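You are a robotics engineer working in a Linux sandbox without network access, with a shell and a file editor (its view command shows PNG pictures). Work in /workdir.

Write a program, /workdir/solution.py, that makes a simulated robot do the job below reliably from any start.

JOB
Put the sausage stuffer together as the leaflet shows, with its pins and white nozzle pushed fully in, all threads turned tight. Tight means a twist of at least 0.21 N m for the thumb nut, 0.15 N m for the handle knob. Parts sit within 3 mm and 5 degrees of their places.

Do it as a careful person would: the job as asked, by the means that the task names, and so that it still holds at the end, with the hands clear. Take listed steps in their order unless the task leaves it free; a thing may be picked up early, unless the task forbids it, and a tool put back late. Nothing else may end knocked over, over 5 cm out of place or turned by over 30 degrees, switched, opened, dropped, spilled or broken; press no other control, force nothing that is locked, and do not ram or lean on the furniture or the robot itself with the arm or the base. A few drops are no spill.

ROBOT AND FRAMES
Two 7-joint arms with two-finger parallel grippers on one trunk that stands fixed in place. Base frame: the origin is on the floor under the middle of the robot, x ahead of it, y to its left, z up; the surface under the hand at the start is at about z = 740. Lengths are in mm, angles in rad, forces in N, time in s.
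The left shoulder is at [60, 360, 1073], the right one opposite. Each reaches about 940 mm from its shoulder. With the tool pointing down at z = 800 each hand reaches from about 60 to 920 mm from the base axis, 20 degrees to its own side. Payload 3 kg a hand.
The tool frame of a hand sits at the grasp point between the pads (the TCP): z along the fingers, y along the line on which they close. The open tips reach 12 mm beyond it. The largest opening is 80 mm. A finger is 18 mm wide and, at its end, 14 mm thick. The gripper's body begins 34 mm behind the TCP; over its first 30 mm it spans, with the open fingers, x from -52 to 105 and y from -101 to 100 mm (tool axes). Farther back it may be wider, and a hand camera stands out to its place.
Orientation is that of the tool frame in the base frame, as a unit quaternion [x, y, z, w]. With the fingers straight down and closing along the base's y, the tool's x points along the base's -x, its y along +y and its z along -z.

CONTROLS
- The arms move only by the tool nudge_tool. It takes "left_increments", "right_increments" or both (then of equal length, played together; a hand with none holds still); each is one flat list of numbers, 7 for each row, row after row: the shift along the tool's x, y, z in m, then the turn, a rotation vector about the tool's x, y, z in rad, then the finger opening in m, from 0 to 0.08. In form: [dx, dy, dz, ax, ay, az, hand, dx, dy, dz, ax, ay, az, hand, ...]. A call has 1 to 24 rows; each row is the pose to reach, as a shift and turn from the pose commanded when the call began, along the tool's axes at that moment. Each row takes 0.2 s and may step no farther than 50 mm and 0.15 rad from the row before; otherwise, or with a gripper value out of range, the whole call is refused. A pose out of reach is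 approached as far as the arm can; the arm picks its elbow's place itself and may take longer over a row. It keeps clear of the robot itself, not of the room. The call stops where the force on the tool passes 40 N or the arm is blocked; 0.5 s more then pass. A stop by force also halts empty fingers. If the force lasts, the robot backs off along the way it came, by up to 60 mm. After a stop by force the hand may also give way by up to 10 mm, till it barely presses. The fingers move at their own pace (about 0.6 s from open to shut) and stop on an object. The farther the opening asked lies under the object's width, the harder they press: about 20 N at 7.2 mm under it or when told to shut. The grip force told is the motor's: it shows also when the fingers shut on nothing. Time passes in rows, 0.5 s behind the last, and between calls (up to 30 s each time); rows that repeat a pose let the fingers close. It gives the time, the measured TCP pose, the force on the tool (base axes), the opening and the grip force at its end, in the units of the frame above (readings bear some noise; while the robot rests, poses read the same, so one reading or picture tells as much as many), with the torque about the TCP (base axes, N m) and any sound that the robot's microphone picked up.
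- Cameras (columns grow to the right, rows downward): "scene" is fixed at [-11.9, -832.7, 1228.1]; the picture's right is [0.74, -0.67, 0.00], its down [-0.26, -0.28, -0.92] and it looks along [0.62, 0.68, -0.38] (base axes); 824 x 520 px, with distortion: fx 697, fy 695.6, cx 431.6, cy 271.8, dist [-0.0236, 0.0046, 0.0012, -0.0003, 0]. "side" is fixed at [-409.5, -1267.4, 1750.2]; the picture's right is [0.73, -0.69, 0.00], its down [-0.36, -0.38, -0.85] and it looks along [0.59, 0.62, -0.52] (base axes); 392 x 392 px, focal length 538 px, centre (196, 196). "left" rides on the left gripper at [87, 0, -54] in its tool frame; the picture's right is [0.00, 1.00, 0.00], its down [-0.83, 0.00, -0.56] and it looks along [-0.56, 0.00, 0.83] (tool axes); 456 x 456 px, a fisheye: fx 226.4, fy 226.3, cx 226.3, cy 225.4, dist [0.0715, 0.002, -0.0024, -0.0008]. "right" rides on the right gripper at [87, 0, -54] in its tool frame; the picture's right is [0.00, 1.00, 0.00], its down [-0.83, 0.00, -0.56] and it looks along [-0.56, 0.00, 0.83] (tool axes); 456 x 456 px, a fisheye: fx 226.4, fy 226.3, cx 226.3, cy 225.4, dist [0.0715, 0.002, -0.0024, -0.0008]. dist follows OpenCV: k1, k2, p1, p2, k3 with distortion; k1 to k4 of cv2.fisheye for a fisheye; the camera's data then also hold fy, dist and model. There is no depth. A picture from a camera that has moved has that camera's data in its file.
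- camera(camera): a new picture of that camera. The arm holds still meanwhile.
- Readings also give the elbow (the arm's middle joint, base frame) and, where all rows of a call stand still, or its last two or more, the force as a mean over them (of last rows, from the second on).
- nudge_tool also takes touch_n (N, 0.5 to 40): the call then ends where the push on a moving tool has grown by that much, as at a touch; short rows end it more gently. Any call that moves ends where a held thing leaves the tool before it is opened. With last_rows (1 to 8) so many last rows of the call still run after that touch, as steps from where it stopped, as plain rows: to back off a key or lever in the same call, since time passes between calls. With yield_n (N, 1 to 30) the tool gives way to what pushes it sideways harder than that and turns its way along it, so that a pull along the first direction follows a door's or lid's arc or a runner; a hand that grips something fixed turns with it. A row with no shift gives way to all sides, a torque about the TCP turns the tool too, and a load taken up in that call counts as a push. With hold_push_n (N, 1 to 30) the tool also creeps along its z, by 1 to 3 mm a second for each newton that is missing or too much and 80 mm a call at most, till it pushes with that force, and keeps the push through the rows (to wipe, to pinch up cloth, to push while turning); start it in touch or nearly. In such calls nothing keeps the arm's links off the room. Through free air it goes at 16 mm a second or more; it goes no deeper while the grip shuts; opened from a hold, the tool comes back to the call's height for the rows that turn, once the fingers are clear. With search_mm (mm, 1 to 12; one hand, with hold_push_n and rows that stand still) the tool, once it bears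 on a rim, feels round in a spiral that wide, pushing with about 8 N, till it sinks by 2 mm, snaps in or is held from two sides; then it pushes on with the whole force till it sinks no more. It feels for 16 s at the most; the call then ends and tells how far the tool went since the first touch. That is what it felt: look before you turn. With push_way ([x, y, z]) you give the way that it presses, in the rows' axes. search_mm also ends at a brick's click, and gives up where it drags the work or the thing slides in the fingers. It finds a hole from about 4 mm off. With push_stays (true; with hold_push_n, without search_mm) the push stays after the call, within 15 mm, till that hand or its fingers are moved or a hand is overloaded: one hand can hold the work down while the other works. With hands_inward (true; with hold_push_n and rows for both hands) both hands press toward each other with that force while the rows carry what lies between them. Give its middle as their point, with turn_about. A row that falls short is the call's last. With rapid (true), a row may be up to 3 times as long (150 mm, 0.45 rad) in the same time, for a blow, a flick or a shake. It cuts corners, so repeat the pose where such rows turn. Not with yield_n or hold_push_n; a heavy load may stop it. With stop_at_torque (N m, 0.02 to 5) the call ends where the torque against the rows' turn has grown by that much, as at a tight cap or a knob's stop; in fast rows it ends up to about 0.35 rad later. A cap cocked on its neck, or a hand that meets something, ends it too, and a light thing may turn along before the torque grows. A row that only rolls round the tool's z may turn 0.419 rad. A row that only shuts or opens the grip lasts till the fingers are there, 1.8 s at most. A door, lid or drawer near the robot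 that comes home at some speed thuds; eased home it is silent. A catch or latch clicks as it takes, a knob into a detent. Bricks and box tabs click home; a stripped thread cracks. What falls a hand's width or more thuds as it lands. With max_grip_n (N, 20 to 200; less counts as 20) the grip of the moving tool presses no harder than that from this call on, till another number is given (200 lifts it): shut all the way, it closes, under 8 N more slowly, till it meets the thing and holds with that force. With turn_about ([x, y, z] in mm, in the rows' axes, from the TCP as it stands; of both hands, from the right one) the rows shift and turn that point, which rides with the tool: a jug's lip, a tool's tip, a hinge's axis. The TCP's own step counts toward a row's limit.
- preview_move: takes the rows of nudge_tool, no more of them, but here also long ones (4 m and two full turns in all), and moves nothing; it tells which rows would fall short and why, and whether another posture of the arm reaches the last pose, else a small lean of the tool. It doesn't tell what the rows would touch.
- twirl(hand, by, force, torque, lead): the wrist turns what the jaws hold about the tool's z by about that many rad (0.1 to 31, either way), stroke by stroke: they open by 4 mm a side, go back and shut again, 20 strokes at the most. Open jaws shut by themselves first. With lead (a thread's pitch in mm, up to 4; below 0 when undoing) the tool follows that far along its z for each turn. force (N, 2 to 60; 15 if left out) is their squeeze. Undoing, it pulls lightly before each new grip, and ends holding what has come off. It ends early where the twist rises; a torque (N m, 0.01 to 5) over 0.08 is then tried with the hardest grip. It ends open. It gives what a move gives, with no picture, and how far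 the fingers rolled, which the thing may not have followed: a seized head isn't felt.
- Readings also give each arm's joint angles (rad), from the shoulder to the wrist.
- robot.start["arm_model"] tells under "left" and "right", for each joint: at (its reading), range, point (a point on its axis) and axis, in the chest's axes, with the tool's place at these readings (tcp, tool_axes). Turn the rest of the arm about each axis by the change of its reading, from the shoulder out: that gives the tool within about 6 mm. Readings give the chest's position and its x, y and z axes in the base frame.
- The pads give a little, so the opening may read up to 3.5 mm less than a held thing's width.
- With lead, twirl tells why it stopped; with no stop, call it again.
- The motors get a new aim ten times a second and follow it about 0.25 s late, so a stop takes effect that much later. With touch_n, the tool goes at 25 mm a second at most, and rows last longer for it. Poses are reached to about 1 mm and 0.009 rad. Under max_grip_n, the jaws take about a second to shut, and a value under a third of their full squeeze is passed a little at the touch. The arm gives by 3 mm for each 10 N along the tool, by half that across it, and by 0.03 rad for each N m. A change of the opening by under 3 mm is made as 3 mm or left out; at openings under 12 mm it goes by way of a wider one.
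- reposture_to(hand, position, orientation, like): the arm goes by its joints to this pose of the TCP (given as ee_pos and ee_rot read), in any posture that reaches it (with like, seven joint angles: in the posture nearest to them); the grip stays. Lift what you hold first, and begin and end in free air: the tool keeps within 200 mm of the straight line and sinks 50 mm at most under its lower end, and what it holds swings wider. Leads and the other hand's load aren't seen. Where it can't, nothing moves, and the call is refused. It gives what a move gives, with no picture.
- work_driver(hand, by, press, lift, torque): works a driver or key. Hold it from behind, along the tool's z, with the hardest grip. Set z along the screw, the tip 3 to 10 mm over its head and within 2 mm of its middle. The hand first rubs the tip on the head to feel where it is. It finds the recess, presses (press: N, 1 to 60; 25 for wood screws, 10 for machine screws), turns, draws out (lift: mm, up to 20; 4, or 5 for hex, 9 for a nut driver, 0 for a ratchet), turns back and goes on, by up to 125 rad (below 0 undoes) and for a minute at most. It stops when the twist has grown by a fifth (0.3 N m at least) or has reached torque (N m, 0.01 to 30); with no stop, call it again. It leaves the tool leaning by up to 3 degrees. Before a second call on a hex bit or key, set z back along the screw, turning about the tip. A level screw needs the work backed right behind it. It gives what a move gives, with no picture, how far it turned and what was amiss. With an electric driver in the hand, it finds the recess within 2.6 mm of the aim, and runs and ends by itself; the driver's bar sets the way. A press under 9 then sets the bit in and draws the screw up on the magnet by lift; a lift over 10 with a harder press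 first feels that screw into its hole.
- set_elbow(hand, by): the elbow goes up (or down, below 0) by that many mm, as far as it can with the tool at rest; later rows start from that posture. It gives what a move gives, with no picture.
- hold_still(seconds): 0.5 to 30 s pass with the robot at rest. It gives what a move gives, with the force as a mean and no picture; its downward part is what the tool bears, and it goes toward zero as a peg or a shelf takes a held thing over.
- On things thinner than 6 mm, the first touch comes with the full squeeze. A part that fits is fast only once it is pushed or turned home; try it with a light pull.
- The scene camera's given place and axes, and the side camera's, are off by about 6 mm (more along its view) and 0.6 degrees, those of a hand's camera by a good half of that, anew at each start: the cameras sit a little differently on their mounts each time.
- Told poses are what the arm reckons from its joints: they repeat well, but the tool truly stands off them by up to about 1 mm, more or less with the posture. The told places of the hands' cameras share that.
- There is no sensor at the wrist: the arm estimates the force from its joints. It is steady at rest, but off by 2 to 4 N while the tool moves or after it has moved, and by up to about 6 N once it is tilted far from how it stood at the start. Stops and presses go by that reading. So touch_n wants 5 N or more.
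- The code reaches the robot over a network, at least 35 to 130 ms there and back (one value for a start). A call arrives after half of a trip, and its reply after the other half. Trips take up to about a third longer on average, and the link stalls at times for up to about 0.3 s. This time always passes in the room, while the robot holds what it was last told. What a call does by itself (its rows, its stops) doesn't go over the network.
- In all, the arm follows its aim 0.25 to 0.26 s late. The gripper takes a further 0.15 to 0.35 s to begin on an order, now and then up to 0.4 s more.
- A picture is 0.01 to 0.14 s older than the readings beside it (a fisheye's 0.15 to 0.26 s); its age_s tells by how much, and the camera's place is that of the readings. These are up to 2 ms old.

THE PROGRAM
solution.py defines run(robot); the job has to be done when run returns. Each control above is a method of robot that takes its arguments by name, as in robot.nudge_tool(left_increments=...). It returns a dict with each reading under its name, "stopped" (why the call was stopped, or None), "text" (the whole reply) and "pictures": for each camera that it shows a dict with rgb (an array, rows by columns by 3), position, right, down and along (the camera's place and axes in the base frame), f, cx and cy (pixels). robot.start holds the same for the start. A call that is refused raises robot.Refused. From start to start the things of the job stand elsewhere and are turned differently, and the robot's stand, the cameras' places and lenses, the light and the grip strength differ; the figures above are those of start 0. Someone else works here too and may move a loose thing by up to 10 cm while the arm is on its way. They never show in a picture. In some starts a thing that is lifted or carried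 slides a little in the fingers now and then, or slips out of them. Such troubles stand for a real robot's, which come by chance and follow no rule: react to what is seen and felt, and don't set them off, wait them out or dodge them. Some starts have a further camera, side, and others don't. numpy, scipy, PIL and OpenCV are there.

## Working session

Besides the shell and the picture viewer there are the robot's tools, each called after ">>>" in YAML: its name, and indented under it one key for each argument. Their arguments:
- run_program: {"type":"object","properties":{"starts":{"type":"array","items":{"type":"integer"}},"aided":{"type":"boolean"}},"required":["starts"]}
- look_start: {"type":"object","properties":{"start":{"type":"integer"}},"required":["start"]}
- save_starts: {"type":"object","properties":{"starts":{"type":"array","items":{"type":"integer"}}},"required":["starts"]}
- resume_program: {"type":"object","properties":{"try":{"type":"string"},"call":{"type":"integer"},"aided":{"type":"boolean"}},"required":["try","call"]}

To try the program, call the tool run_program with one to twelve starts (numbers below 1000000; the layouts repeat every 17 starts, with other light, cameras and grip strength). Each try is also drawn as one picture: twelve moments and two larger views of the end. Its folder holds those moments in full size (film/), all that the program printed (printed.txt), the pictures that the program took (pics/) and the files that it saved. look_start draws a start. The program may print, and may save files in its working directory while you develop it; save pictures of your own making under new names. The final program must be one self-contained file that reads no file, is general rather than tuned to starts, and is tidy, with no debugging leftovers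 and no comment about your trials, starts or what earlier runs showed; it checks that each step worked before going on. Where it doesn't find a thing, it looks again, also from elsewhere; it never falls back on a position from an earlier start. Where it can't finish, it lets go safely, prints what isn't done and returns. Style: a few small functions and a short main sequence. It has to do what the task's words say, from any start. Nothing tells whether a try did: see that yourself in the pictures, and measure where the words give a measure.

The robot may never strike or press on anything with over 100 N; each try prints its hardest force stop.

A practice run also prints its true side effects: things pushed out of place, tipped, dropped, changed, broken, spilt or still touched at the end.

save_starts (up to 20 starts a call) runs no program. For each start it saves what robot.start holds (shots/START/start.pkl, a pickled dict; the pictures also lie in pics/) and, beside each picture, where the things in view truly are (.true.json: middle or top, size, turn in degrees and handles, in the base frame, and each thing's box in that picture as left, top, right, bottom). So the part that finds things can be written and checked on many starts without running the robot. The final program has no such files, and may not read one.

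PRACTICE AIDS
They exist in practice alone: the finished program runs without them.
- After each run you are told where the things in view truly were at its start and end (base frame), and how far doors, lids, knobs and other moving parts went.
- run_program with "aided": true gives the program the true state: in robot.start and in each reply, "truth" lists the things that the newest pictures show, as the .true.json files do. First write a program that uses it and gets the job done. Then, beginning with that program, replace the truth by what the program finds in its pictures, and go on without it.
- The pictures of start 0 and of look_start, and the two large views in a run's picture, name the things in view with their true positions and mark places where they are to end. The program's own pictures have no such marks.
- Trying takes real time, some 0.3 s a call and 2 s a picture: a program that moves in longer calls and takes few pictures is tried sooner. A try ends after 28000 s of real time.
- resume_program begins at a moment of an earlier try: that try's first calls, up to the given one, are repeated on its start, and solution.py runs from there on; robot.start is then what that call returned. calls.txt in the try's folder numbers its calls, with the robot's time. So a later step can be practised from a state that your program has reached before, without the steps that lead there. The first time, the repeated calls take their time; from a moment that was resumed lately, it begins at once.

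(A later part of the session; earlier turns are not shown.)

```bash
cd /workdir; cat src/e_grips.py src/f_plan.py
```

```text
# ---------------------------------------------------------------- how parts are held and where they go

class Grip:
    """The tool's pose in the part's frame, the part's width there, and how little this grip is liked."""

    def __init__(self, tool, width, cost=0.0, spare=24):
        self.tool, self.width, self.cost, self.opening = tool, width, cost, min(max(width + spare, 30), 80)


def grips(at, yaws, tilts, width, frame=np.eye(4), cost=0):
    """Grips at a point of a part that stands, or that lies as in frame; the first tilt is the best."""
    return [Grip(inv(frame) @ tool_pose(at, yaw, tilt), width, cost + abs(tilt - tilts[0]) / 8) for yaw in yaws for tilt in tilts]


def turning_grip(kind, rest, along, width, above=0.0, yaw=-90):
    """A flat grip on a part that lies in an unusual rest. Tipping the hand the other way turns the part by a quarter."""
    T = rests(kind)[rest]
    at = apply(T, UP * along) + UP * above
    return [Grip(inv(T) @ tool_pose((*at[:2], max(at[2], TABLE + 16)), yaw, -50), width, 6)]


def low_grips(places, width, leans):
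    """Grips along a flat part with the fingertips just over the table. The hand may lean sideways to reach farther."""
    found = []
    for x, yaw, tilt, lean in itertools.product(places, (0, 180), (0, 20, -20), leans):
        T = tool_pose((x, 0, 0), yaw, tilt) @ pose((0, 0.35 * lean, 0), roll=lean)
        lowest = apply(T, hand_model(width + 16).cloud)[:, 2].min()
        found.append(Grip(shifted(T, UP * (1.2 - lowest)), width, abs(lean) + abs(tilt) / 8, 16))
    return found


GRIPS = {
    "yellow nozzle": grips((0, 0, 86), [0], (0, -20, 20), 14.5) + grips((0, 0, 75), [0], (40, -40), 16, cost=4)
    + turning_grip("yellow nozzle", 1, 75, 16),
    "column": grips((0, 0, 145), [0], (0, 15, -15), 14) + grips((0, 0, 145), [90], (0, 15, -15), 20)
    + turning_grip("column", 1, 143, 20) + turning_grip("column", 2, 143, 14),
    "pin": grips((0, -26, 8.5), [90], (24, 29), 18, LYING),
    "barrel": [g for a in (0, 15, 30) for side in (-1, 1)
               for g in grips(apply(pose(yaw=a * side), (0, -41.5, 101)), [a * side + 90 - 90 * side], (0, 15, -15), 3)],
    "white nozzle": grips((0, -60, 2.5), [90], (0, 10), 20.5, LYING) + grips((0, -46, 3.5), [90], (22,), 21.5, LYING, 2),
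    "plunger": grips((0, 0, 188), [0], (0, -20), 14),
    "cover": grips((0, 0, 28), [0], (-50, -46, -54), 30),
    "bar": grips((38, 0, 13.5), [0], (0,), 32),
    "nut": grips((0, 0, 18), [0], (0,), 30),
    "handle": grips((0, 0, 14), [0], (0,), 26),
    "knob": grips((0, 0, 18), [0], (0,), 26.5),
}
# Grips that serve only to move a part on the table or to turn it over.
SPARE_GRIPS = {
    "pin": grips((0, -17, 6), [90, -90], (0,), 18, LYING) + grips((0, -17, 8.5), [90, -90], (-25,), 18, LYING)
    + grips((0, 0, 7.5), [0, 180], (0, 15), 59, LYING, 8) + turning_grip("pin", 1, 14, 18),
    "white nozzle": grips((0, -50, 2.5), [-90], (0,), 21, LYING),
    "cover": grips((0, 0, 26), [0], (0, -25), 30),
    "bar": grips((0, 0, 14), [0], (0,), 32),
    "nut": grips((0, 0, 18), [0], (-25, 25), 30) + turning_grip("nut", 1, 17, 30) + turning_grip("nut", 2, 5, 30),
    "knob": grips((0, 0, 18), [0], (-25, 25), 26.5) + turning_grip("knob", 1, 17, 26.5) + turning_grip("knob", 2, 7, 26.5),
    "handle": grips((0, 0, 16), [0], (-25, 25), 26),
}
# Grips for sliding a long part over the table.
SLIDE_GRIPS = {"bar": low_grips((45, 70, 92), 32, (0, 5, -5, 8, -8)), "handle": low_grips((0, 30), 26, (0, 7, -7, 12, -12))}
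# Grips for pushing a part home that is already in its hole.
PUSH_GRIPS = {"pin": grips((0, -29, 4), [90], (33, 28), 18, LYING), "white nozzle": GRIPS["white nozzle"]}

# A part goes onto its host against its own z, over the stroke. Within the slack of home, it has passed all that can
# stop it. Some are let go short of home, to be pushed or screwed on.
Seat = collections.namedtuple("Seat", "kind host place stroke slack short torque", defaults=(0, 0))
SEATS = [
    Seat("yellow nozzle", None, pose((67.4, 50, 16)), 29, 10),
    *(Seat("column", None, pose((x, 0, 16)), 40, 8) for x in (-88, 88)),
    *(Seat("pin", None, pose((x, -10.6, 40.5)) @ LYING, 32, 5, 7) for x in (-88, 88)),
    Seat("barrel", None, pose((0, -0.5, 16)), 20, 5),
    Seat("white nozzle", "barrel", pose((0, -47.5, 40.5)) @ LYING, 25, 5, 1.5),
    Seat("plunger", "barrel", pose((0, 0, 20)), 111, 6),
    Seat("cover", "plunger", pose((0, 0, 123)), 117, 5),
    Seat("bar", "plunger", pose((0, 0, 166)), 74, 5),
    *(Seat("nut", "column", pose((x, 0, 178)), 14, 3.5, 7, 0.21) for x in (-88, 88)),
    Seat("handle", "plunger", pose((0, 0, 210)), 30, 5),
    Seat("knob", "plunger", pose((0, 0, 226)), 14, 3.5, 7, 0.15),
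]
PITCH = 1.25


# ---------------------------------------------------------------- planning

Hold = collections.namedtuple("Hold", "cost arm grip place tool")
Move = collections.namedtuple("Move", "cost part pick put seat")
Drag = collections.namedtuple("Drag", "cost thing arm tool opening shift slack")
Strokes = collections.namedtuple("Strokes", "cost arm tool sweep steady")
MIDDLE = np.array([560, 0, TABLE])  # where both hands reach
DETOUR = 100  # the cost of having to put a part down once more


def cheapest(options):
    return min((o for o in options if o and o[0] < np.inf), key=lambda o: o[0], default=None)


def discomfort(bench, arm, poses, opening, ignore=(), limit=np.inf):
    """The cost of going through these poses; infinite where the arm would not reach or would touch something."""
    cost = max(map(arm.effort, poses))
    for T in poses:
        room = bench.room(arm, T, opening, ignore, 20) if cost < limit else 0
        cost += (40 / room - 2) / len(poses) if room >= 3 else np.inf
    return cost


def lifting(T):
    return [shifted(T, UP * height) for height in (0, 25, 50)]


def holds(bench, part, place, pairs, motion=lifting, leans=(0,)):
    """For each pair of an arm and a grip that can, the easiest way to go through a motion with the part at a place."""
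    spins = [place @ pose(yaw=yaw) for yaw in range(0, 360, PERIODS.get(part.kind, 15))]
    for arm, grip in pairs:
        best = Hold(np.inf, arm, grip, None, None)
        options = [(P, P @ grip.tool @ pose(pitch=lean), lean) for P in spins for lean in leans if (P @ grip.tool)[2, 2] < -0.4]
        for P, T, lean in sorted(options, key=lambda option: abs(option[2]) + arm.effort(option[1])):
            cost = abs(lean) + discomfort(bench, arm, motion(T), grip.opening, [part], best.cost - abs(lean))
            best = Hold(cost, arm, grip, P, T) if cost < best.cost else best
        if best.cost < np.inf:
            yield best


def best_of(found, count):
    return sorted(found, key=lambda hold: hold.cost + hold.grip.cost)[:count]


def pairs_of(found):
    return {(hold.arm, hold.grip): hold for hold in found}


def pick_holds(bench, part, place=None):
    pairs = itertools.product(bench.arms, GRIPS[part.kind] + SPARE_GRIPS.get(part.kind, []))
    return holds(bench, part, part.pose if place is None else place, pairs)


def seat_holds(bench, seat):
    place = bench.base.pose @ seat.place

    def motion(T):
        poses = [shifted(T, place[:3, 2] * left) for left in np.linspace(seat.short, seat.stroke + 12, 3)]
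        return poses + [poses[0] @ pose(yaw=yaw) for yaw in (30, 60) if seat.torque]

    return holds(bench, Thing(seat.kind, place), place, itertools.product(bench.arms, GRIPS[seat.kind]), motion)


def push_hold(bench, seat):
    place = bench.base.pose @ seat.place
    found = holds(bench, bench.seated(seat) or Thing(seat.kind, place), place, itertools.product(bench.arms, PUSH_GRIPS[seat.kind]))
    return cheapest(hold._replace(cost=hold.cost + hold.grip.cost) for hold in found)


def strokes(bench, seat):
    """How a nut is turned, or the knob while the other hand steadies the handle."""
    base, grip, right, left = bench.base.pose, GRIPS[seat.kind][0], *bench.arms

    def option(arm, yaw, sweep, steady=None):
        T = base @ seat.place @ pose(UP * 3, yaw) @ grip.tool
        poses = [shifted(T, 45 * UP)] + [T @ pose(yaw=yaw) for yaw in np.linspace(0, sweep, 7)]
        cost = 90 / sweep + discomfort(bench, arm, poses, 40, [bench.seated(seat)])
        if steady:
            cost += discomfort(bench, steady[0], [steady[1], steady[1] @ pose(-45 * UP)], 44, bench.all("handle"))
            cost += np.inf if norm(arm.forearm(T)[:, None] - steady[0].forearm(steady[1]), axis=2).min() < 160 else 0
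        return Strokes(cost, arm, T, sweep, steady)

    if seat.kind == "nut":
        return cheapest(option(arm, yaw, sweep) for arm in bench.arms for yaw in np.arange(0, 360, 22.5) for sweep in (135, 90))
    return cheapest(option(arm, end + yaw, sweep, (other, base @ pose(yaw=end) @ tool_pose((43, 0, 219), 180, 67)))
                    for arm, other in ((right, left), (left, right)) for end in (0, 180)
                    for yaw, sweep in ((45, 90), (45, 45), (22.5, 45), (0, 45)))


def is_open(bench, seat):
    """Whether the hands can do all that this seat needs."""
    return any(seat_holds(bench, seat)) and (seat.kind != "pin" or push_hold(bench, seat)) and (not seat.torque or strokes(bench, seat))


def stages(bench, base_pose):
    """Each seat that is still empty, with the bench as it will be at its turn, less the loose parts."""
    base, placed = Thing("base", base_pose), []
    for seat in SEATS:
        if not bench.seated(seat):
            yield seat, bench.with_things([base, *placed, *bench.all("holder"), *bench.all("leaflet")])
        placed.append(Thing(seat.kind, seat.place, base))


def stage_of(bench, part):
    return next(stage for stage in stages(bench, bench.base.pose) if stage[0].kind == part.kind)


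def direct(bench, part, seat):
    puts = pairs_of(seat_holds(bench, seat))
    return cheapest(Move(pick.cost + pick.grip.cost + puts[key].cost, part, pick, puts[key], seat)
                    for key, pick in pairs_of(holds(bench, part, part.pose, puts)).items())


def free_spots(bench, part, away):
    """Places on the table that are clear of other things, and well away from some points; the best first."""
    reach = part.model.half.min()
    spots = np.array(list(itertools.product(np.arange(bench.edge + reach + 20, 800, 25), range(-600, 360, 25), [TABLE + 10])))
    gaps = [t.model.distance(apply(inv(t.pose), spots)) - (30 if t.model.half[2] > 40 else 0) for t in bench.things if t is not part]
    gaps = np.min(gaps + [norm(spots[:, :2] - point[:2], axis=1) - 190 for point in away], 0) - reach
    merit = np.where(gaps > 18, np.minimum(gaps, 90) - 0.1 * norm(spots - MIDDLE, axis=1), -np.inf)
    while merit.max() > -np.inf:
        spot = spots[merit.argmax()]
        merit[norm(spots - spot, axis=1) < 55] = -np.inf
        yield spot * [1, 1, 0]


def gap_round(bench, thing, place, most):
    """How near the thing would come to others at this place."""
    return min(t.model.gap(thing.model, inv(t.pose) @ place, most) for t in bench.things if not t.rides(thing) and t is not thing.on)


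def lies_free(bench, part, place):
    return apply(place, part.model.cloud)[:, 0].min() > bench.edge and gap_round(bench, part, place, 18) >= 18


def transfer(bench, part, away=(), held=None):
    """A move of the part to a place on the table from which it can go to its seat, or that is a step towards that."""
    seat, later = stage_of(bench, part)
    goals, ways = pairs_of(seat_holds(later, seat)), rests(part.kind)
    picks = pairs_of([held] if held else best_of(pick_holds(bench, part), 12))
    now = int(np.argmin([abs(T[2, 2] - part.pose[2, 2]) for T in ways]))
    both = later.with_things(later.things + bench.loose())

    def move_to(place, rank):
        leans = (0, 13, -13, 26, -26) if held else (0,) if rank == now else (0, 13)
        puts = pairs_of(holds(bench, part, place, picks, lambda T: lifting(shifted(T, UP * (3 if held else 0))), leans))
        move = cheapest(Move(put.cost + put.grip.cost + picks[key].cost, part, picks[key], put, None) for key, put in puts.items())
        onward = (hold.cost + hold.grip.cost + goals[hold.arm, hold.grip].cost for hold in holds(both, part, place, goals))
        return move and move._replace(cost=move.cost + min(onward, default=DETOUR * (1 + rank) + norm(place[:3, 3] - MIDDLE) / 10))

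    moves = []
    for spot in itertools.islice(free_spots(bench, part, away), 60 * bool(picks)):
        places = [(shifted(T, spot), rank) for rank, rest in enumerate(ways[:now + 1]) for T in turnings(part.kind, rest, 30)]
        moves.append(cheapest(move_to(place, rank) for place, rank in places if lies_free(bench, part, place)))
        if sum(move.cost < 40 for move in moves if move) >= 3:
            break
    return cheapest(moves)


def drag(bench, thing, contact, shift, slack, tilts=(0,), ignore=()):
    """The easiest way for closed fingers to come down at the contact, take up the slack and push the thing by the shift."""
    def option(arm, T):
        cost = discomfort(bench, arm, lifting(T), 0, ignore)
        cost += discomfort(bench, arm, [shifted(T, k * (shift + slack * unit(shift))) for k in (0.5, 1)], 0, [thing], 50 - cost)
        return Drag(cost, thing, arm, T, 0, shift, slack)

    return cheapest(option(arm, tool_pose(contact + UP * abs(tilt) / 10, heading(shift) + yaw, tilt))
                    for arm in bench.arms for yaw in range(0, 360, 15) for tilt in tilts)


def slide(bench, part, hold, shift):
    """The move that slides a part by the shift in this hold."""
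    poses = [shifted(hold.tool, shift / 2), *lifting(shifted(hold.tool, shift))]
    cost = hold.cost + hold.grip.cost + discomfort(bench, hold.arm, poses, hold.grip.opening, [part])
    return Drag(cost, part, hold.arm, hold.tool, hold.grip.opening, shift, 0)


def drag_free(bench, part, depth):
    """The first of so many drags that take a low part to where a hand can grip it."""
    later, others = stage_of(bench, part)[1], [t for t in bench.things if t is not part]
    middle, is_low = apply(part.pose, part.model.middle), apply(part.pose, part.model.cloud)[:, 2].max() < TABLE + 45
    pinches = best_of(holds(bench, part, part.pose, itertools.product(bench.arms, SLIDE_GRIPS.get(part.kind, []))), 6)

    def option(way, length):
        places = [shifted(part.pose, k * length * way) for k in (0.3, 0.6, 0.8, 1)]
        if min(gap_round(bench, part, P, 6) for P in places) >= 6 and (depth > 1 or all(any(pick_holds(later, part, P)) for P in places[2:])):
            behind = next(k for k in range(200) if part.model.distance(apply(inv(part.pose), [middle - k * way]))[0] > 28)
            contact, moved = [*(middle - behind * way)[:2], TABLE + 15], Thing(part.kind, places[-1])
            move = (cheapest(slide(bench, part, hold, length * way) for hold in pinches)
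                    or drag(bench, part, contact, length * way, 15, (0, 15, 28, -16, -28)))
            return move and (depth == 1 or drag_free(bench.with_things(others + [moved]), moved, depth - 1)) and move

    for length in (35, 55, 80, 110, 145) if part.on is None and is_low else ():
        move = cheapest(option(pose(yaw=heading(part.pose[:, 0]) + yaw)[:3, 0], length) for yaw in range(0, 360, 18))
        if move:
            return move


def in_the_way(bench, point, possible):
    """The loose part near a point that keeps something from being possible."""
    near = sorted(bench.loose(), key=lambda t: t.model.distance(apply(inv(t.pose), [point + UP * 60]))[0])[:6]
    for count in range(len(near)):
        for blocker in near[count:]:
            if possible(bench.with_things([t for t in bench.things if t is not blocker and t not in near[:count]])):
                return blocker


def put_aside(bench, part, away, depth=3):
    """A move that takes the part away from these points, or that makes it possible to pick it."""
    if part and depth:
        return transfer(bench, part, away) or put_aside(
            bench, in_the_way(bench, part.pose[:3, 3], lambda fewer: part in fewer.things and any(pick_holds(fewer, part))),
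            [*away, part.pose[:3, 3]], depth - 1) or drag_free(bench, part, 1) or drag_free(bench, part, 2)


def base_move(bench):
    """If some seat is out of reach: a move that clears the base's way, or the drag by its ring to a better place."""
    base = bench.base
    fixed = bench.with_things([t for t in bench.things if t not in bench.loose()])
    for shift in sorted(map(np.array, itertools.product(range(-270, 91, 30), range(-210, 211, 30), [0])), key=norm):
        path = [shifted(base.pose, k * shift) for k in np.linspace(0.25, 1, 4)]
        if shift.any() and (path[-1][0, 3] < bench.edge + 75 or min(gap_round(fixed, base, P, 12) for P in path) < 12):
            continue
        if all(is_open(later, seat) for seat, later in stages(bench, path[-1])):
            if not shift.any():
                return None
            contact = base.pose[:3, 3] + 24 * unit(shift) + UP * 29.5
            dragging = functools.partial(drag, thing=base, contact=contact, shift=shift, slack=12, ignore=[base])
            blocker = next((t for t in bench.loose() if min(t.model.gap(base.model, inv(t.pose) @ P, 20) for P in path) < 20), None)
            blocker = blocker or not dragging(bench) and in_the_way(bench, contact, dragging)
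            move = put_aside(bench, blocker, [P[:3, 3] for P in path]) if blocker else dragging(bench)
            if move:
                return move


def early_move(bench):
    """A move that rescues a part which the growing stuffer would hem in."""
    for part in bench.loose():
        if not any(pick_holds(stage_of(bench, part)[1], part)):
            move = put_aside(bench, part, [bench.base.pose[:3, 3]])
            if move:
                return move


def hand_over(bench, part):
    """The part's transfer; where the room for a good one is lacking, a move that makes such room."""
    def is_good(move):
        return move and move.cost < DETOUR

    move = transfer(bench, part)
    if move and not is_good(move):
        blocker = in_the_way(bench, MIDDLE, lambda fewer: part in fewer.things and is_good(transfer(fewer, part)))
        return put_aside(bench, blocker, [MIDDLE]) or move
    return move


def seat_move(bench, seat):
    """The move that fills the seat, or one that prepares for that."""
    parts, middle = [t for t in bench.loose() if t.kind == seat.kind], bench.base.pose[:3, 3]
    if not is_open(bench, seat):
        place = (bench.base.pose @ seat.place)[:3, 3]
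        return put_aside(bench, in_the_way(bench, place, lambda fewer: is_open(fewer, seat)), [middle, place])
    return (cheapest(direct(bench, part, seat) for part in parts) or cheapest(hand_over(bench, part) for part in parts)
            or cheapest(put_aside(bench, part, [middle]) for part in parts))


def next_move(bench, seat):
    move = base_move(bench) or early_move(bench) or seat_move(bench, seat)
    if not move:
        raise Trouble("no way to bring the %s to its place" % seat.kind)
    return move
```

```bash
cd /workdir; cat src/g_survey.py src/h_work.py src/i_main.py
```

```text
# ---------------------------------------------------------------- keeping track of the things

LOOKOUTS = {"right": [(520, -500), (520, -190), (760, -190), (740, -480)], "left": [(520, 310), (520, 50), (740, 60), (760, 310)]}
# From where the table is looked at, round by round, and how clearly a thing then has to show.
OUTLOOKS = [(pose(), 0.66), (pose((-80, -30, 0), 50), 0.62), (pose((40, -100, 0), -50), 0.56)]
# How far off things may be: the base from near by, a part in its socket, a part that was just let go, and parts in the hand.
NEAR, PLAY, LET_GO = (4, 4, 0.7, 0.08, 0.08, 2), (1, 1, 0, 0, 0, 1), (1.5, 1.5, 3, 1, 1, 2)
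HELD = {None: (2, 0.7, 2, 0.5, 2, 0.3), "barrel": (3, 0.7, 2, 1, 2, 5), **dict.fromkeys(("pin", "nut", "knob"), (1, 0.5, 1, 0.1, 0.2, 0.1))}
CLOSING_IN = (8, 5, 3, 2, 1.5, 1.2)


def shows(views, thing, things, least=0.45):
    """Whether the thing is to be seen where it is thought to be. A column that stands only mirrors its surroundings."""
    share, count = agreement(views, thing, things)
    colour = 0.4 if thing.kind == "column" and thing.on else colouring(views, thing, things)[0]
    return count > 15 and share + 0.3 * min(colour, 0.6) > least


def tour(bench, outlook):
    """Pictures from high above the whole table."""
    views = []
    for arm in bench.arms:
        bench.turn_to(arm, 80)
        for spot in LOOKOUTS[arm.side]:
            arm.move(arm.within_reach(pose((*spot, TABLE + 335)) @ outlook @ tool_pose((0, 0, 0), 0, -10)), step=40)
            views.append(bench.look(arm))
        if arm.wood is None:
            arm.wood = table_tint(views[-4:])
            find_pads(views[-4:])
            fit(views[-4:], {}, [], (4, 2.5, 1.5), [arm])
    return views


def search(bench, thing, views, lost, least):
    """Looks for a lost thing all over the table: in its usual rest, or in any if it may have fallen."""
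    known, before = [t for t in bench.things if not any(t.rides(other) for other in lost if other is not thing)], (thing.place, thing.on)
    find(thing, views, known, rests(thing.kind)[:None if thing is bench.handled or len(views) > 8 else 1])
    turn_right(views, thing, known)
    if thing is bench.base:
        fit(views, {thing: FLAT}, known, (4, 2.5, 1.5, 1.2), bench.arms)
    if shows(views, thing, known, least):
        return True
    thing.place, thing.on = before
    return False


def survey(bench):
    """Finds out where everything is, and looks again from elsewhere while something is missing."""
    views, lost = [], [t for t in bench.things if t.on is None or t is bench.handled]
    for outlook, least in OUTLOOKS:
        views += tour(bench, outlook)
        for thing in lost:
            fit(views, {thing: PLAY if thing.on else FLAT}, bench.things)
        lost = [t for t in lost if not shows(views, t, bench.things, least - (0.1 if t.on else 0))]
        for thing in list(lost):
            if search(bench, thing, views, lost, least):
                lost.remove(thing)
        if not lost:
            for thing in bench.things:
                turn_right(views, thing, bench.things)
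            fit(views, {t: FLAT for t in bench.things if t.on is None and t.kind != "leaflet"}, bench.things, (2, 1.5, 1.2), bench.arms)
            bench.edge = bench.edge or min(apply(t.pose, t.model.cloud)[:, 0].min() for t in bench.things)
            return
    raise Trouble("cannot find the " + ", ".join(t.kind for t in lost))


def check_neighbours(bench, view):
    for thing in bench.things:
        if thing.on is None and thing.kind in GRIPS and norm((thing.pose - view.tool)[:2, 3]) < 200:
            colour, in_sight = colouring([view], thing, bench.things)
            if in_sight > 0.8 and colour < 0.08 and agreement([view], thing, bench.things, 3)[0] < 0.5:
                raise Trouble("the %s is no longer where it was" % thing.kind)


def turn_right(views, thing, things):
    """Tells the front of a thing from its back, by where its steel end shows."""
    if thing.on is None and thing.kind in LOOKALIKES:
        body, turns = copy.copy(thing), LOOKALIKES[thing.kind]
        body.model = Model(*(shape for shape in thing.model.shapes if shape.paint != "steel"))
        cover = [body if t is thing else t for t in things]
        ends = [apply(thing.pose @ T, thing.model.painting("steel")[0]) for T in turns]
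        ratings = [np.mean([(view.likeness(end, "steel") - 0.25) * view.sees(end, cover) for view in views]) for end in ends]
        thing.place = thing.place @ turns[np.argmax([ratings[0] + 0.02, *ratings[1:]])]
        fit(views, {thing: FLAT}, things, CLOSING_IN[1:])


def locate(bench, view, thing, from_above):
    """Takes a closer measure of a thing that stands on the table or on the holder."""
    fit([view], {thing.on or thing: FLAT}, bench.things, CLOSING_IN)
    if thing.on:
        fit([view], {thing: PLAY}, bench.things, (2, 1.5, 1.2))
    if from_above:
        turn_right([view], thing, bench.things)
    if not shows([view], thing, bench.things):
        raise Trouble("the %s is no longer where it was" % thing.kind)
    check_neighbours(bench, view)


def locate_held(bench, view, part):
    """Finds out how the part sits in the fingers, where it may have slid or swung."""
    def fitted(place):
        part.place = place
        fit([view], {part: HELD.get(part.kind, HELD[None])}, bench.things, CLOSING_IN[1:])
        return agreement([view], part, bench.things)[0]

    share = fitted(part.gripped)
    drops = [pose(-view.tool[2, :3] * [depth, 0, depth]) for depth in range(-3, 30)]
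    swings = [pose((x, 0, z), pitch=turn) for x, z, turn in itertools.product(range(-9, 10, 3), range(-3, 19, 3), range(-24, 25, 4))]
    for slides, within, margin in ((drops, 1.5, 0.06), (swings if share < 0.5 else [], 3, 0.15)):
        before = part.place
        try_places(part, [before] + [T @ before for T in slides], [view], bench.things, within)
        if part.place is not before and fitted(part.place) > share + margin:
            share, part.gripped = agreement([view], part, bench.things)[0], part.place
        else:
            part.place = before
    if part.on.width < 5 and not shows([view], part, bench.things):
        raise Trouble("the %s is not in the hand" % part.kind)


def locate_stuffer(bench, view, hosts, reaches=CLOSING_IN, least=0.62):
    """Takes a closer measure of the base and of some parts on it, as far as the view shows them well."""
    base, before = bench.base, {t: t.place for t in hosts}
    things = [t for t in bench.things if t.kind != "white nozzle" or t.on is not base or t in hosts]
    frame = [base] + [t for t in bench.all("column") if t.on is base]
    in_sight = sum(agreement([view], t, things)[1] for t in frame) > 120
    base.place = pose((*base.place[:2, 3], TABLE), heading(base.place[:, 0])) if in_sight else base.place
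    fit([view], {base: NEAR, **hosts} if in_sight else hosts, things, reaches)
    for host in hosts:
        if agreement([view], host, things)[0] < least:
            host.place = before[host]
    shares, counts = np.array([agreement([view], t, things) for t in frame]).T
    if in_sight and shares @ counts < 0.3 * counts.sum():
        raise Trouble("the base is no longer where it was")


def misplacement(bench, view, part):
    """How far a part on the base is seen to be off its ideal place, along its own axes."""
    bench.handled = part
    locate_stuffer(bench, view, {part: LET_GO}, CLOSING_IN[1:], 0)
    if not shows([view], part, bench.things):
        raise Trouble("the %s is not in its place" % part.kind)
    off = untwist(inv(part.ideal) @ part.place)
    part.place = part.ideal @ twist(off * [1, 1, 1, 0, 0, 1])
    return off[:3]


# ---------------------------------------------------------------- handling the parts

TWIST_DOUBT = 0.18  # N m by which the reading of a twist may be too high
PECKS = [(0, 0), (0, 0), *(pose(yaw=yaw)[:2, 0] * radius for radius in (0.9, 1.8) for yaw in (0, 180, 90, 270, 45, 225, 135, 315))]


def take(bench, part, hold):
    """Picks a part up. Returns False if the closer look calls for another plan."""
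    arm, grip = hold.arm, hold.grip
    bench.turn_to(arm, grip.opening)
    bench.handled = part
    part.put(hold.place, part.on)
    goal = hold.tool
    for from_above in (True, False):
        locate(bench, bench.look_from_above(arm, goal, 150) if from_above else bench.look_from(arm, lifting(goal)[-1]), part, from_above)
        goal = part.pose @ grip.tool
        if min(bench.room(arm, T, grip.opening, [part]) for T in lifting(goal)) < 0 or arm.strain(goal) > 1.03:
            return False
    arm.move(shifted(goal, 30 * UP))
    if arm.feel(goal, UP, 8) > 3:
        raise Trouble("the fingers came down on something at the " + part.kind)
    arm.jaws(0)
    if abs(arm.width - grip.width) > 4:
        raise Trouble("the fingers missed the " + part.kind)
    part.gripped = pose((inv(arm.pose) @ goal)[:3, 3] * [1, 0, 1]) @ inv(grip.tool)
    part.place, part.on = part.gripped, arm
    arm.move(shifted(arm.pose, 50 * UP), step=12)
    return True


def put_down(bench, part, hold):
    arm, lean = hold.arm, inv(hold.place @ hold.grip.tool) @ hold.tool

    def hovering(height):
        return shifted(hold.place, height * UP) @ inv(part.place) @ lean

    view = bench.look_from(arm, hovering(50))
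    locate_held(bench, view, part)
    check_neighbours(bench, view)
    arm.move(hovering(20))
    if arm.feel(hovering(-2), UP, 6) > 12:
        raise Trouble("the %s came down on something" % part.kind)
    part.put(hold.place)
    arm.jaws(hold.grip.opening)
    arm.move(shifted(arm.pose, 50 * UP))


def host_of(bench, seat):
    hosts = [t for t in bench.all(seat.host) if t.on is bench.base]
    return {t: PLAY for t in sorted(hosts, key=lambda t: norm((t.place - seat.place)[:2, 3]))[:1]}


def seat_frame(bench, seat):
    """The base's pose, corrected by how far the seat's host is off."""
    offs = [untwist(host.place @ inv(host.ideal)) * [1, 1, 0, 0, 0, 1] for host in host_of(bench, seat)]
    return bench.base.pose @ twist(sum(offs, np.zeros(6)))


def tool_for(bench, part, seat, left, aside=(0, 0)):
    """The pose of the hand that leaves the part so far from home."""
    return seat_frame(bench, seat) @ part.ideal @ pose((*aside, left)) @ inv(part.place)


def measure(bench, view, part, seat, reaches=CLOSING_IN[2:]):
    locate_held(bench, view, part)
    locate_stuffer(bench, view, host_of(bench, seat), reaches)


def line_up(bench, part, seat):
    """Brings the part before its seat, with looks that show both. What goes over the rod hides it, unless held aside."""
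    arm = part.on
    measure(bench, bench.look_from_above(arm, tool_for(bench, part, seat, seat.stroke + 12), 60), part, seat, CLOSING_IN)
    if seat.host == "plunger":
        sides = [tool_for(bench, part, seat, seat.stroke + 20) @ pose((0, y, 0)) for y in (-55, 55)]
        measure(bench, bench.look_from(arm, min(sides, key=lambda T: discomfort(bench, arm, [T], 0))), part, seat, CLOSING_IN)
    for left in (12, 5):
        home = tool_for(bench, part, seat, seat.short)
        if bench.room(arm, home, 0, [part]) < -2 or arm.strain(home) > 1.05:
            raise Trouble("the %s has slid too far in the fingers" % part.kind)
        measure(bench, bench.look_from(arm, tool_for(bench, part, seat, seat.stroke + left)), part, seat)


def push_in(bench, part, seat):
    """Slides the part into its seat. Where it sticks: another look, and tries round about."""
    arm, left, way = part.on, seat.stroke + 2, (bench.base.pose @ seat.place)[:3, 2]
    for count, aside in enumerate(PECKS):
        arm.settle(tool_for(bench, part, seat, left + 3, aside), 0.25)
        left = seat.short - 3 + arm.feel(tool_for(bench, part, seat, seat.short - 3, aside), way)
        if left > seat.short + seat.slack and count % 2 == 0:
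            measure(bench, bench.look(arm), part, seat)
            left = (inv(bench.base.pose @ part.ideal) @ part.pose)[2, 3]
        if left <= seat.short + seat.slack:
            return True
        arm.move(shifted(arm.pose, 3 * way))
    return False


def install(bench, part, hold, seat):
    arm, part.ideal, way = hold.arm, inv(bench.base.pose) @ hold.place, hold.place[:3, 2]
    line_up(bench, part, seat)
    legs = [seat._replace(short=33), seat._replace(host=None, stroke=28)] if seat.kind == "bar" else [seat]
    if not all(push_in(bench, part, leg) for leg in legs):
        arm.move(tool_for(bench, part, seat, seat.stroke + 10), step=10)
        raise Trouble("the %s does not go in" % part.kind)
    place = inv(bench.base.pose) @ part.pose
    if seat.torque:
        arm.move(arm.pose @ pose(UP * PITCH / 6, 60))
    part.place, part.on = part.ideal @ pose((inv(part.ideal) @ place)[:3, 3]), bench.base
    arm.jaws(hold.grip.opening)
    arm.move(shifted(arm.pose, 35 * way if seat.kind == "pin" else 45 * UP))
    if misplacement(bench, bench.look(arm), part)[2] > seat.short + seat.slack + 1:
        raise Trouble("the %s is not in its place" % part.kind)


def push_home(bench, seat):
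    """Grips a pin or the nozzle again and pushes it in, till it is seen to go no farther."""
    part, hold = bench.seated(seat), push_hold(bench, seat)
    if not hold:
        raise Trouble("no hand gets at the " + seat.kind)
    arm, planned, before = hold.arm, inv(bench.base.pose) @ hold.tool, np.inf
    bench.turn_to(arm, hold.grip.opening)
    for rise in (0, 0, 0, 1, -1, 2, 0):
        way = (bench.base.pose @ seat.place)[:3, 2]
        misplacement(bench, bench.look_from(arm, shifted(bench.base.pose @ planned, 10 * way + 40 * UP)), part)
        left = (inv(seat_frame(bench, seat) @ part.ideal) @ part.pose)[2, 3]
        if before - 1 < left < 4:
            return
        before, left = left, max(left, 0)
        goal = shifted(seat_frame(bench, seat) @ planned, left * way)
        arm.move(shifted(goal, 25 * UP))
        if arm.feel(goal, UP, 8) > 3:
            raise Trouble("the fingers came down on something at the " + part.kind)
        arm.jaws(0)
        part.place = part.ideal @ pose(UP * max(arm.feel(shifted(goal, rise * UP - (left + 5) * way), way, 10) - 6, 0))
        arm.jaws(hold.grip.opening)
        arm.move(shifted(arm.pose, 25 * UP))
    raise Trouble("the %s does not go home" % seat.kind)


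def holds_twist(arm, start, sweep, torque):
    """Grips again where the twirl stopped and turns on in small steps. Tells whether the twist came up to the torque,
    or the part stayed behind and forced the jaws apart, twice."""
    angle = (heading((inv(start) @ arm.pose)[:, 0]) + 10) % 45 - 10
    arm.move(start @ pose(yaw=angle))
    arm.jaws(0)
    snug, proofs = arm.width, 0
    for angle in np.arange(angle + 5, sweep + 12, 5):
        arm.move(start @ pose(yaw=angle))
        snug, proofs = min(snug, arm.width), proofs + (arm.twist > torque or arm.width > snug + 0.5)
        if proofs == 2:
            break
    arm.jaws(40)
    return proofs == 2


def tighten(bench, seat):
    """Screws a nut or the knob down, stroke by stroke, and proves that it is tight."""
    part, plan = bench.seated(seat), strokes(bench, seat)
    if not plan:
        raise Trouble("no hand gets at the " + seat.kind)
    arm, planned = plan.arm, inv(bench.base.pose)
    bench.turn_to(arm, 44)
    locate_stuffer(bench, bench.look_from(arm, shifted(plan.tool, 45 * UP)), host_of(bench, seat))
    start = seat_frame(bench, seat) @ planned @ plan.tool
    if plan.steady:
        steady(bench, plan.steady[0], seat_frame(bench, seat) @ planned @ plan.steady[1])
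    arm.feel(start, UP, 8)
    idle = []
    for _ in range(int(14 * 360 / plan.sweep)):
        idle.append(arm.twist)
        reply = arm.read(bench.robot.twirl(hand=arm.side, by=np.radians(plan.sweep), force=60, torque=seat.torque, lead=PITCH))
        arm.opening = 40
        if "twist" in (reply["stopped"] or "") and holds_twist(arm, start, plan.sweep, np.mean(idle) + seat.torque + TWIST_DOUBT):
            break
        arm.move(start)
    else:
        raise Trouble("the %s does not get tight" % seat.kind)
    arm.move(shifted(arm.pose, 45 * UP))
    if plan.steady:
        plan.steady[0].jaws(44)
        plan.steady[0].move(plan.steady[0].pose @ pose(-45 * UP))
    part.place = part.ideal
    if misplacement(bench, bench.look(arm), part)[2] > 3:
        raise Trouble("the %s is tight before it is down" % seat.kind)


def steady(bench, arm, goal):
    """Takes hold of the handle, so that the plunger does not turn with the knob."""
    arm.opening = 44
    bench.travel(arm, goal @ pose(-45 * UP))
    if arm.feel(goal, -goal[:3, 2], 8) > 4:
        raise Trouble("the fingers did not get round the handle")
    arm.jaws(0)


def shove(bench, move):
    """Drags a thing over the table, before the closed fingers or between them."""
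    arm, thing, planned, way = move.arm, move.thing, inv(move.thing.pose), unit(move.shift)
    bench.turn_to(arm, 50)
    locate(bench, bench.look_from_above(arm, move.tool, 150), thing, True)
    goal = shifted(move.tool, (thing.pose @ planned @ move.tool - move.tool)[:3, 3] * [1, 1, 0])
    arm.jaws(move.opening)
    bench.travel(arm, shifted(goal, 50 * UP))
    if arm.feel(goal, UP, 8) > 4:
        raise Trouble("the fingers came down on something at the " + thing.kind)
    arm.jaws(0)
    arm.follow(*(shifted(goal, 3 * UP + reach * way) for reach in (20, norm(move.shift) + move.slack)), step=5)
    thing.put(shifted(thing.pose, max((arm.pose - goal)[:3, 3] @ way - move.slack, 0) * way))
    arm.jaws(move.opening)
    arm.move(shifted(arm.pose, -5 * way))
    arm.move(shifted(arm.pose, 50 * UP))
    survey(bench)


def set_aside(bench, part):
    """Puts a held part down on the table, or at worst on whatever is under it."""
    arm = part.on
    move = transfer(bench, part, held=Hold(0, arm, Grip(inv(part.place), arm.width), None, None))
    if move:
        return put_down(bench, part, move.put)
    arm.feel(shifted(arm.pose, (TABLE - arm.pose[2, 3]) * UP), UP)
    part.put(part.pose)


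def let_go(bench):
    """Puts down what a hand still holds, and parks the arms."""
    for arm in bench.arms:
        for part in bench.load(arm):
            arm.jaws(0)
            if arm.width > 5 or shows([bench.look(arm)], part, bench.things):
                set_aside(bench, part)
            else:
                part.put(pose())
        if arm.opening == 0 and arm.width > 2:
            arm.jaws(min(arm.width + 15, 80))
        if arm.pose[2, 3] < TABLE + 300:
            arm.follow(arm.pose @ pose(-40 * UP), step=20)
    for arm in bench.arms:
        bench.park(arm)


# ---------------------------------------------------------------- the job

def fill(bench, seat):
    """Does one step of the leaflet, with whatever has to be moved for it first."""
    for _ in range(12):
        if bench.seated(seat):
            break
        move = next_move(bench, seat)
        if isinstance(move, Drag):
            shove(bench, move)
        elif take(bench, move.part, move.pick):
            install(bench, move.part, move.put, seat) if move.seat else put_down(bench, move.part, move.put)
    else:
        raise Trouble("no way to bring the %s to its place" % seat.kind)
    if seat.short > 5:
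        (tighten if seat.torque else push_home)(bench, seat)
    bench.seated(seat).done = True


def assemble(bench):
    let_go(bench)
    survey(bench)
    for seat in bench.undone():
        fill(bench, seat)
    push_home(bench, next(seat for seat in SEATS if seat.kind == "white nozzle"))
    let_go(bench)


def attempt(work, *arguments):
    try:
        work(*arguments)
        return True
    except Exception as trouble:
        print("Setback:", trouble)
        return False


def run(robot):
    bench = Bench(robot)
    if any(attempt(assemble, bench) for _ in range(16)):
        print("The stuffer is put together.")
    else:
        attempt(let_go, bench)
        print("Not done:", ", ".join(seat.kind for seat in bench.undone()) or "the last check of the white nozzle")
```

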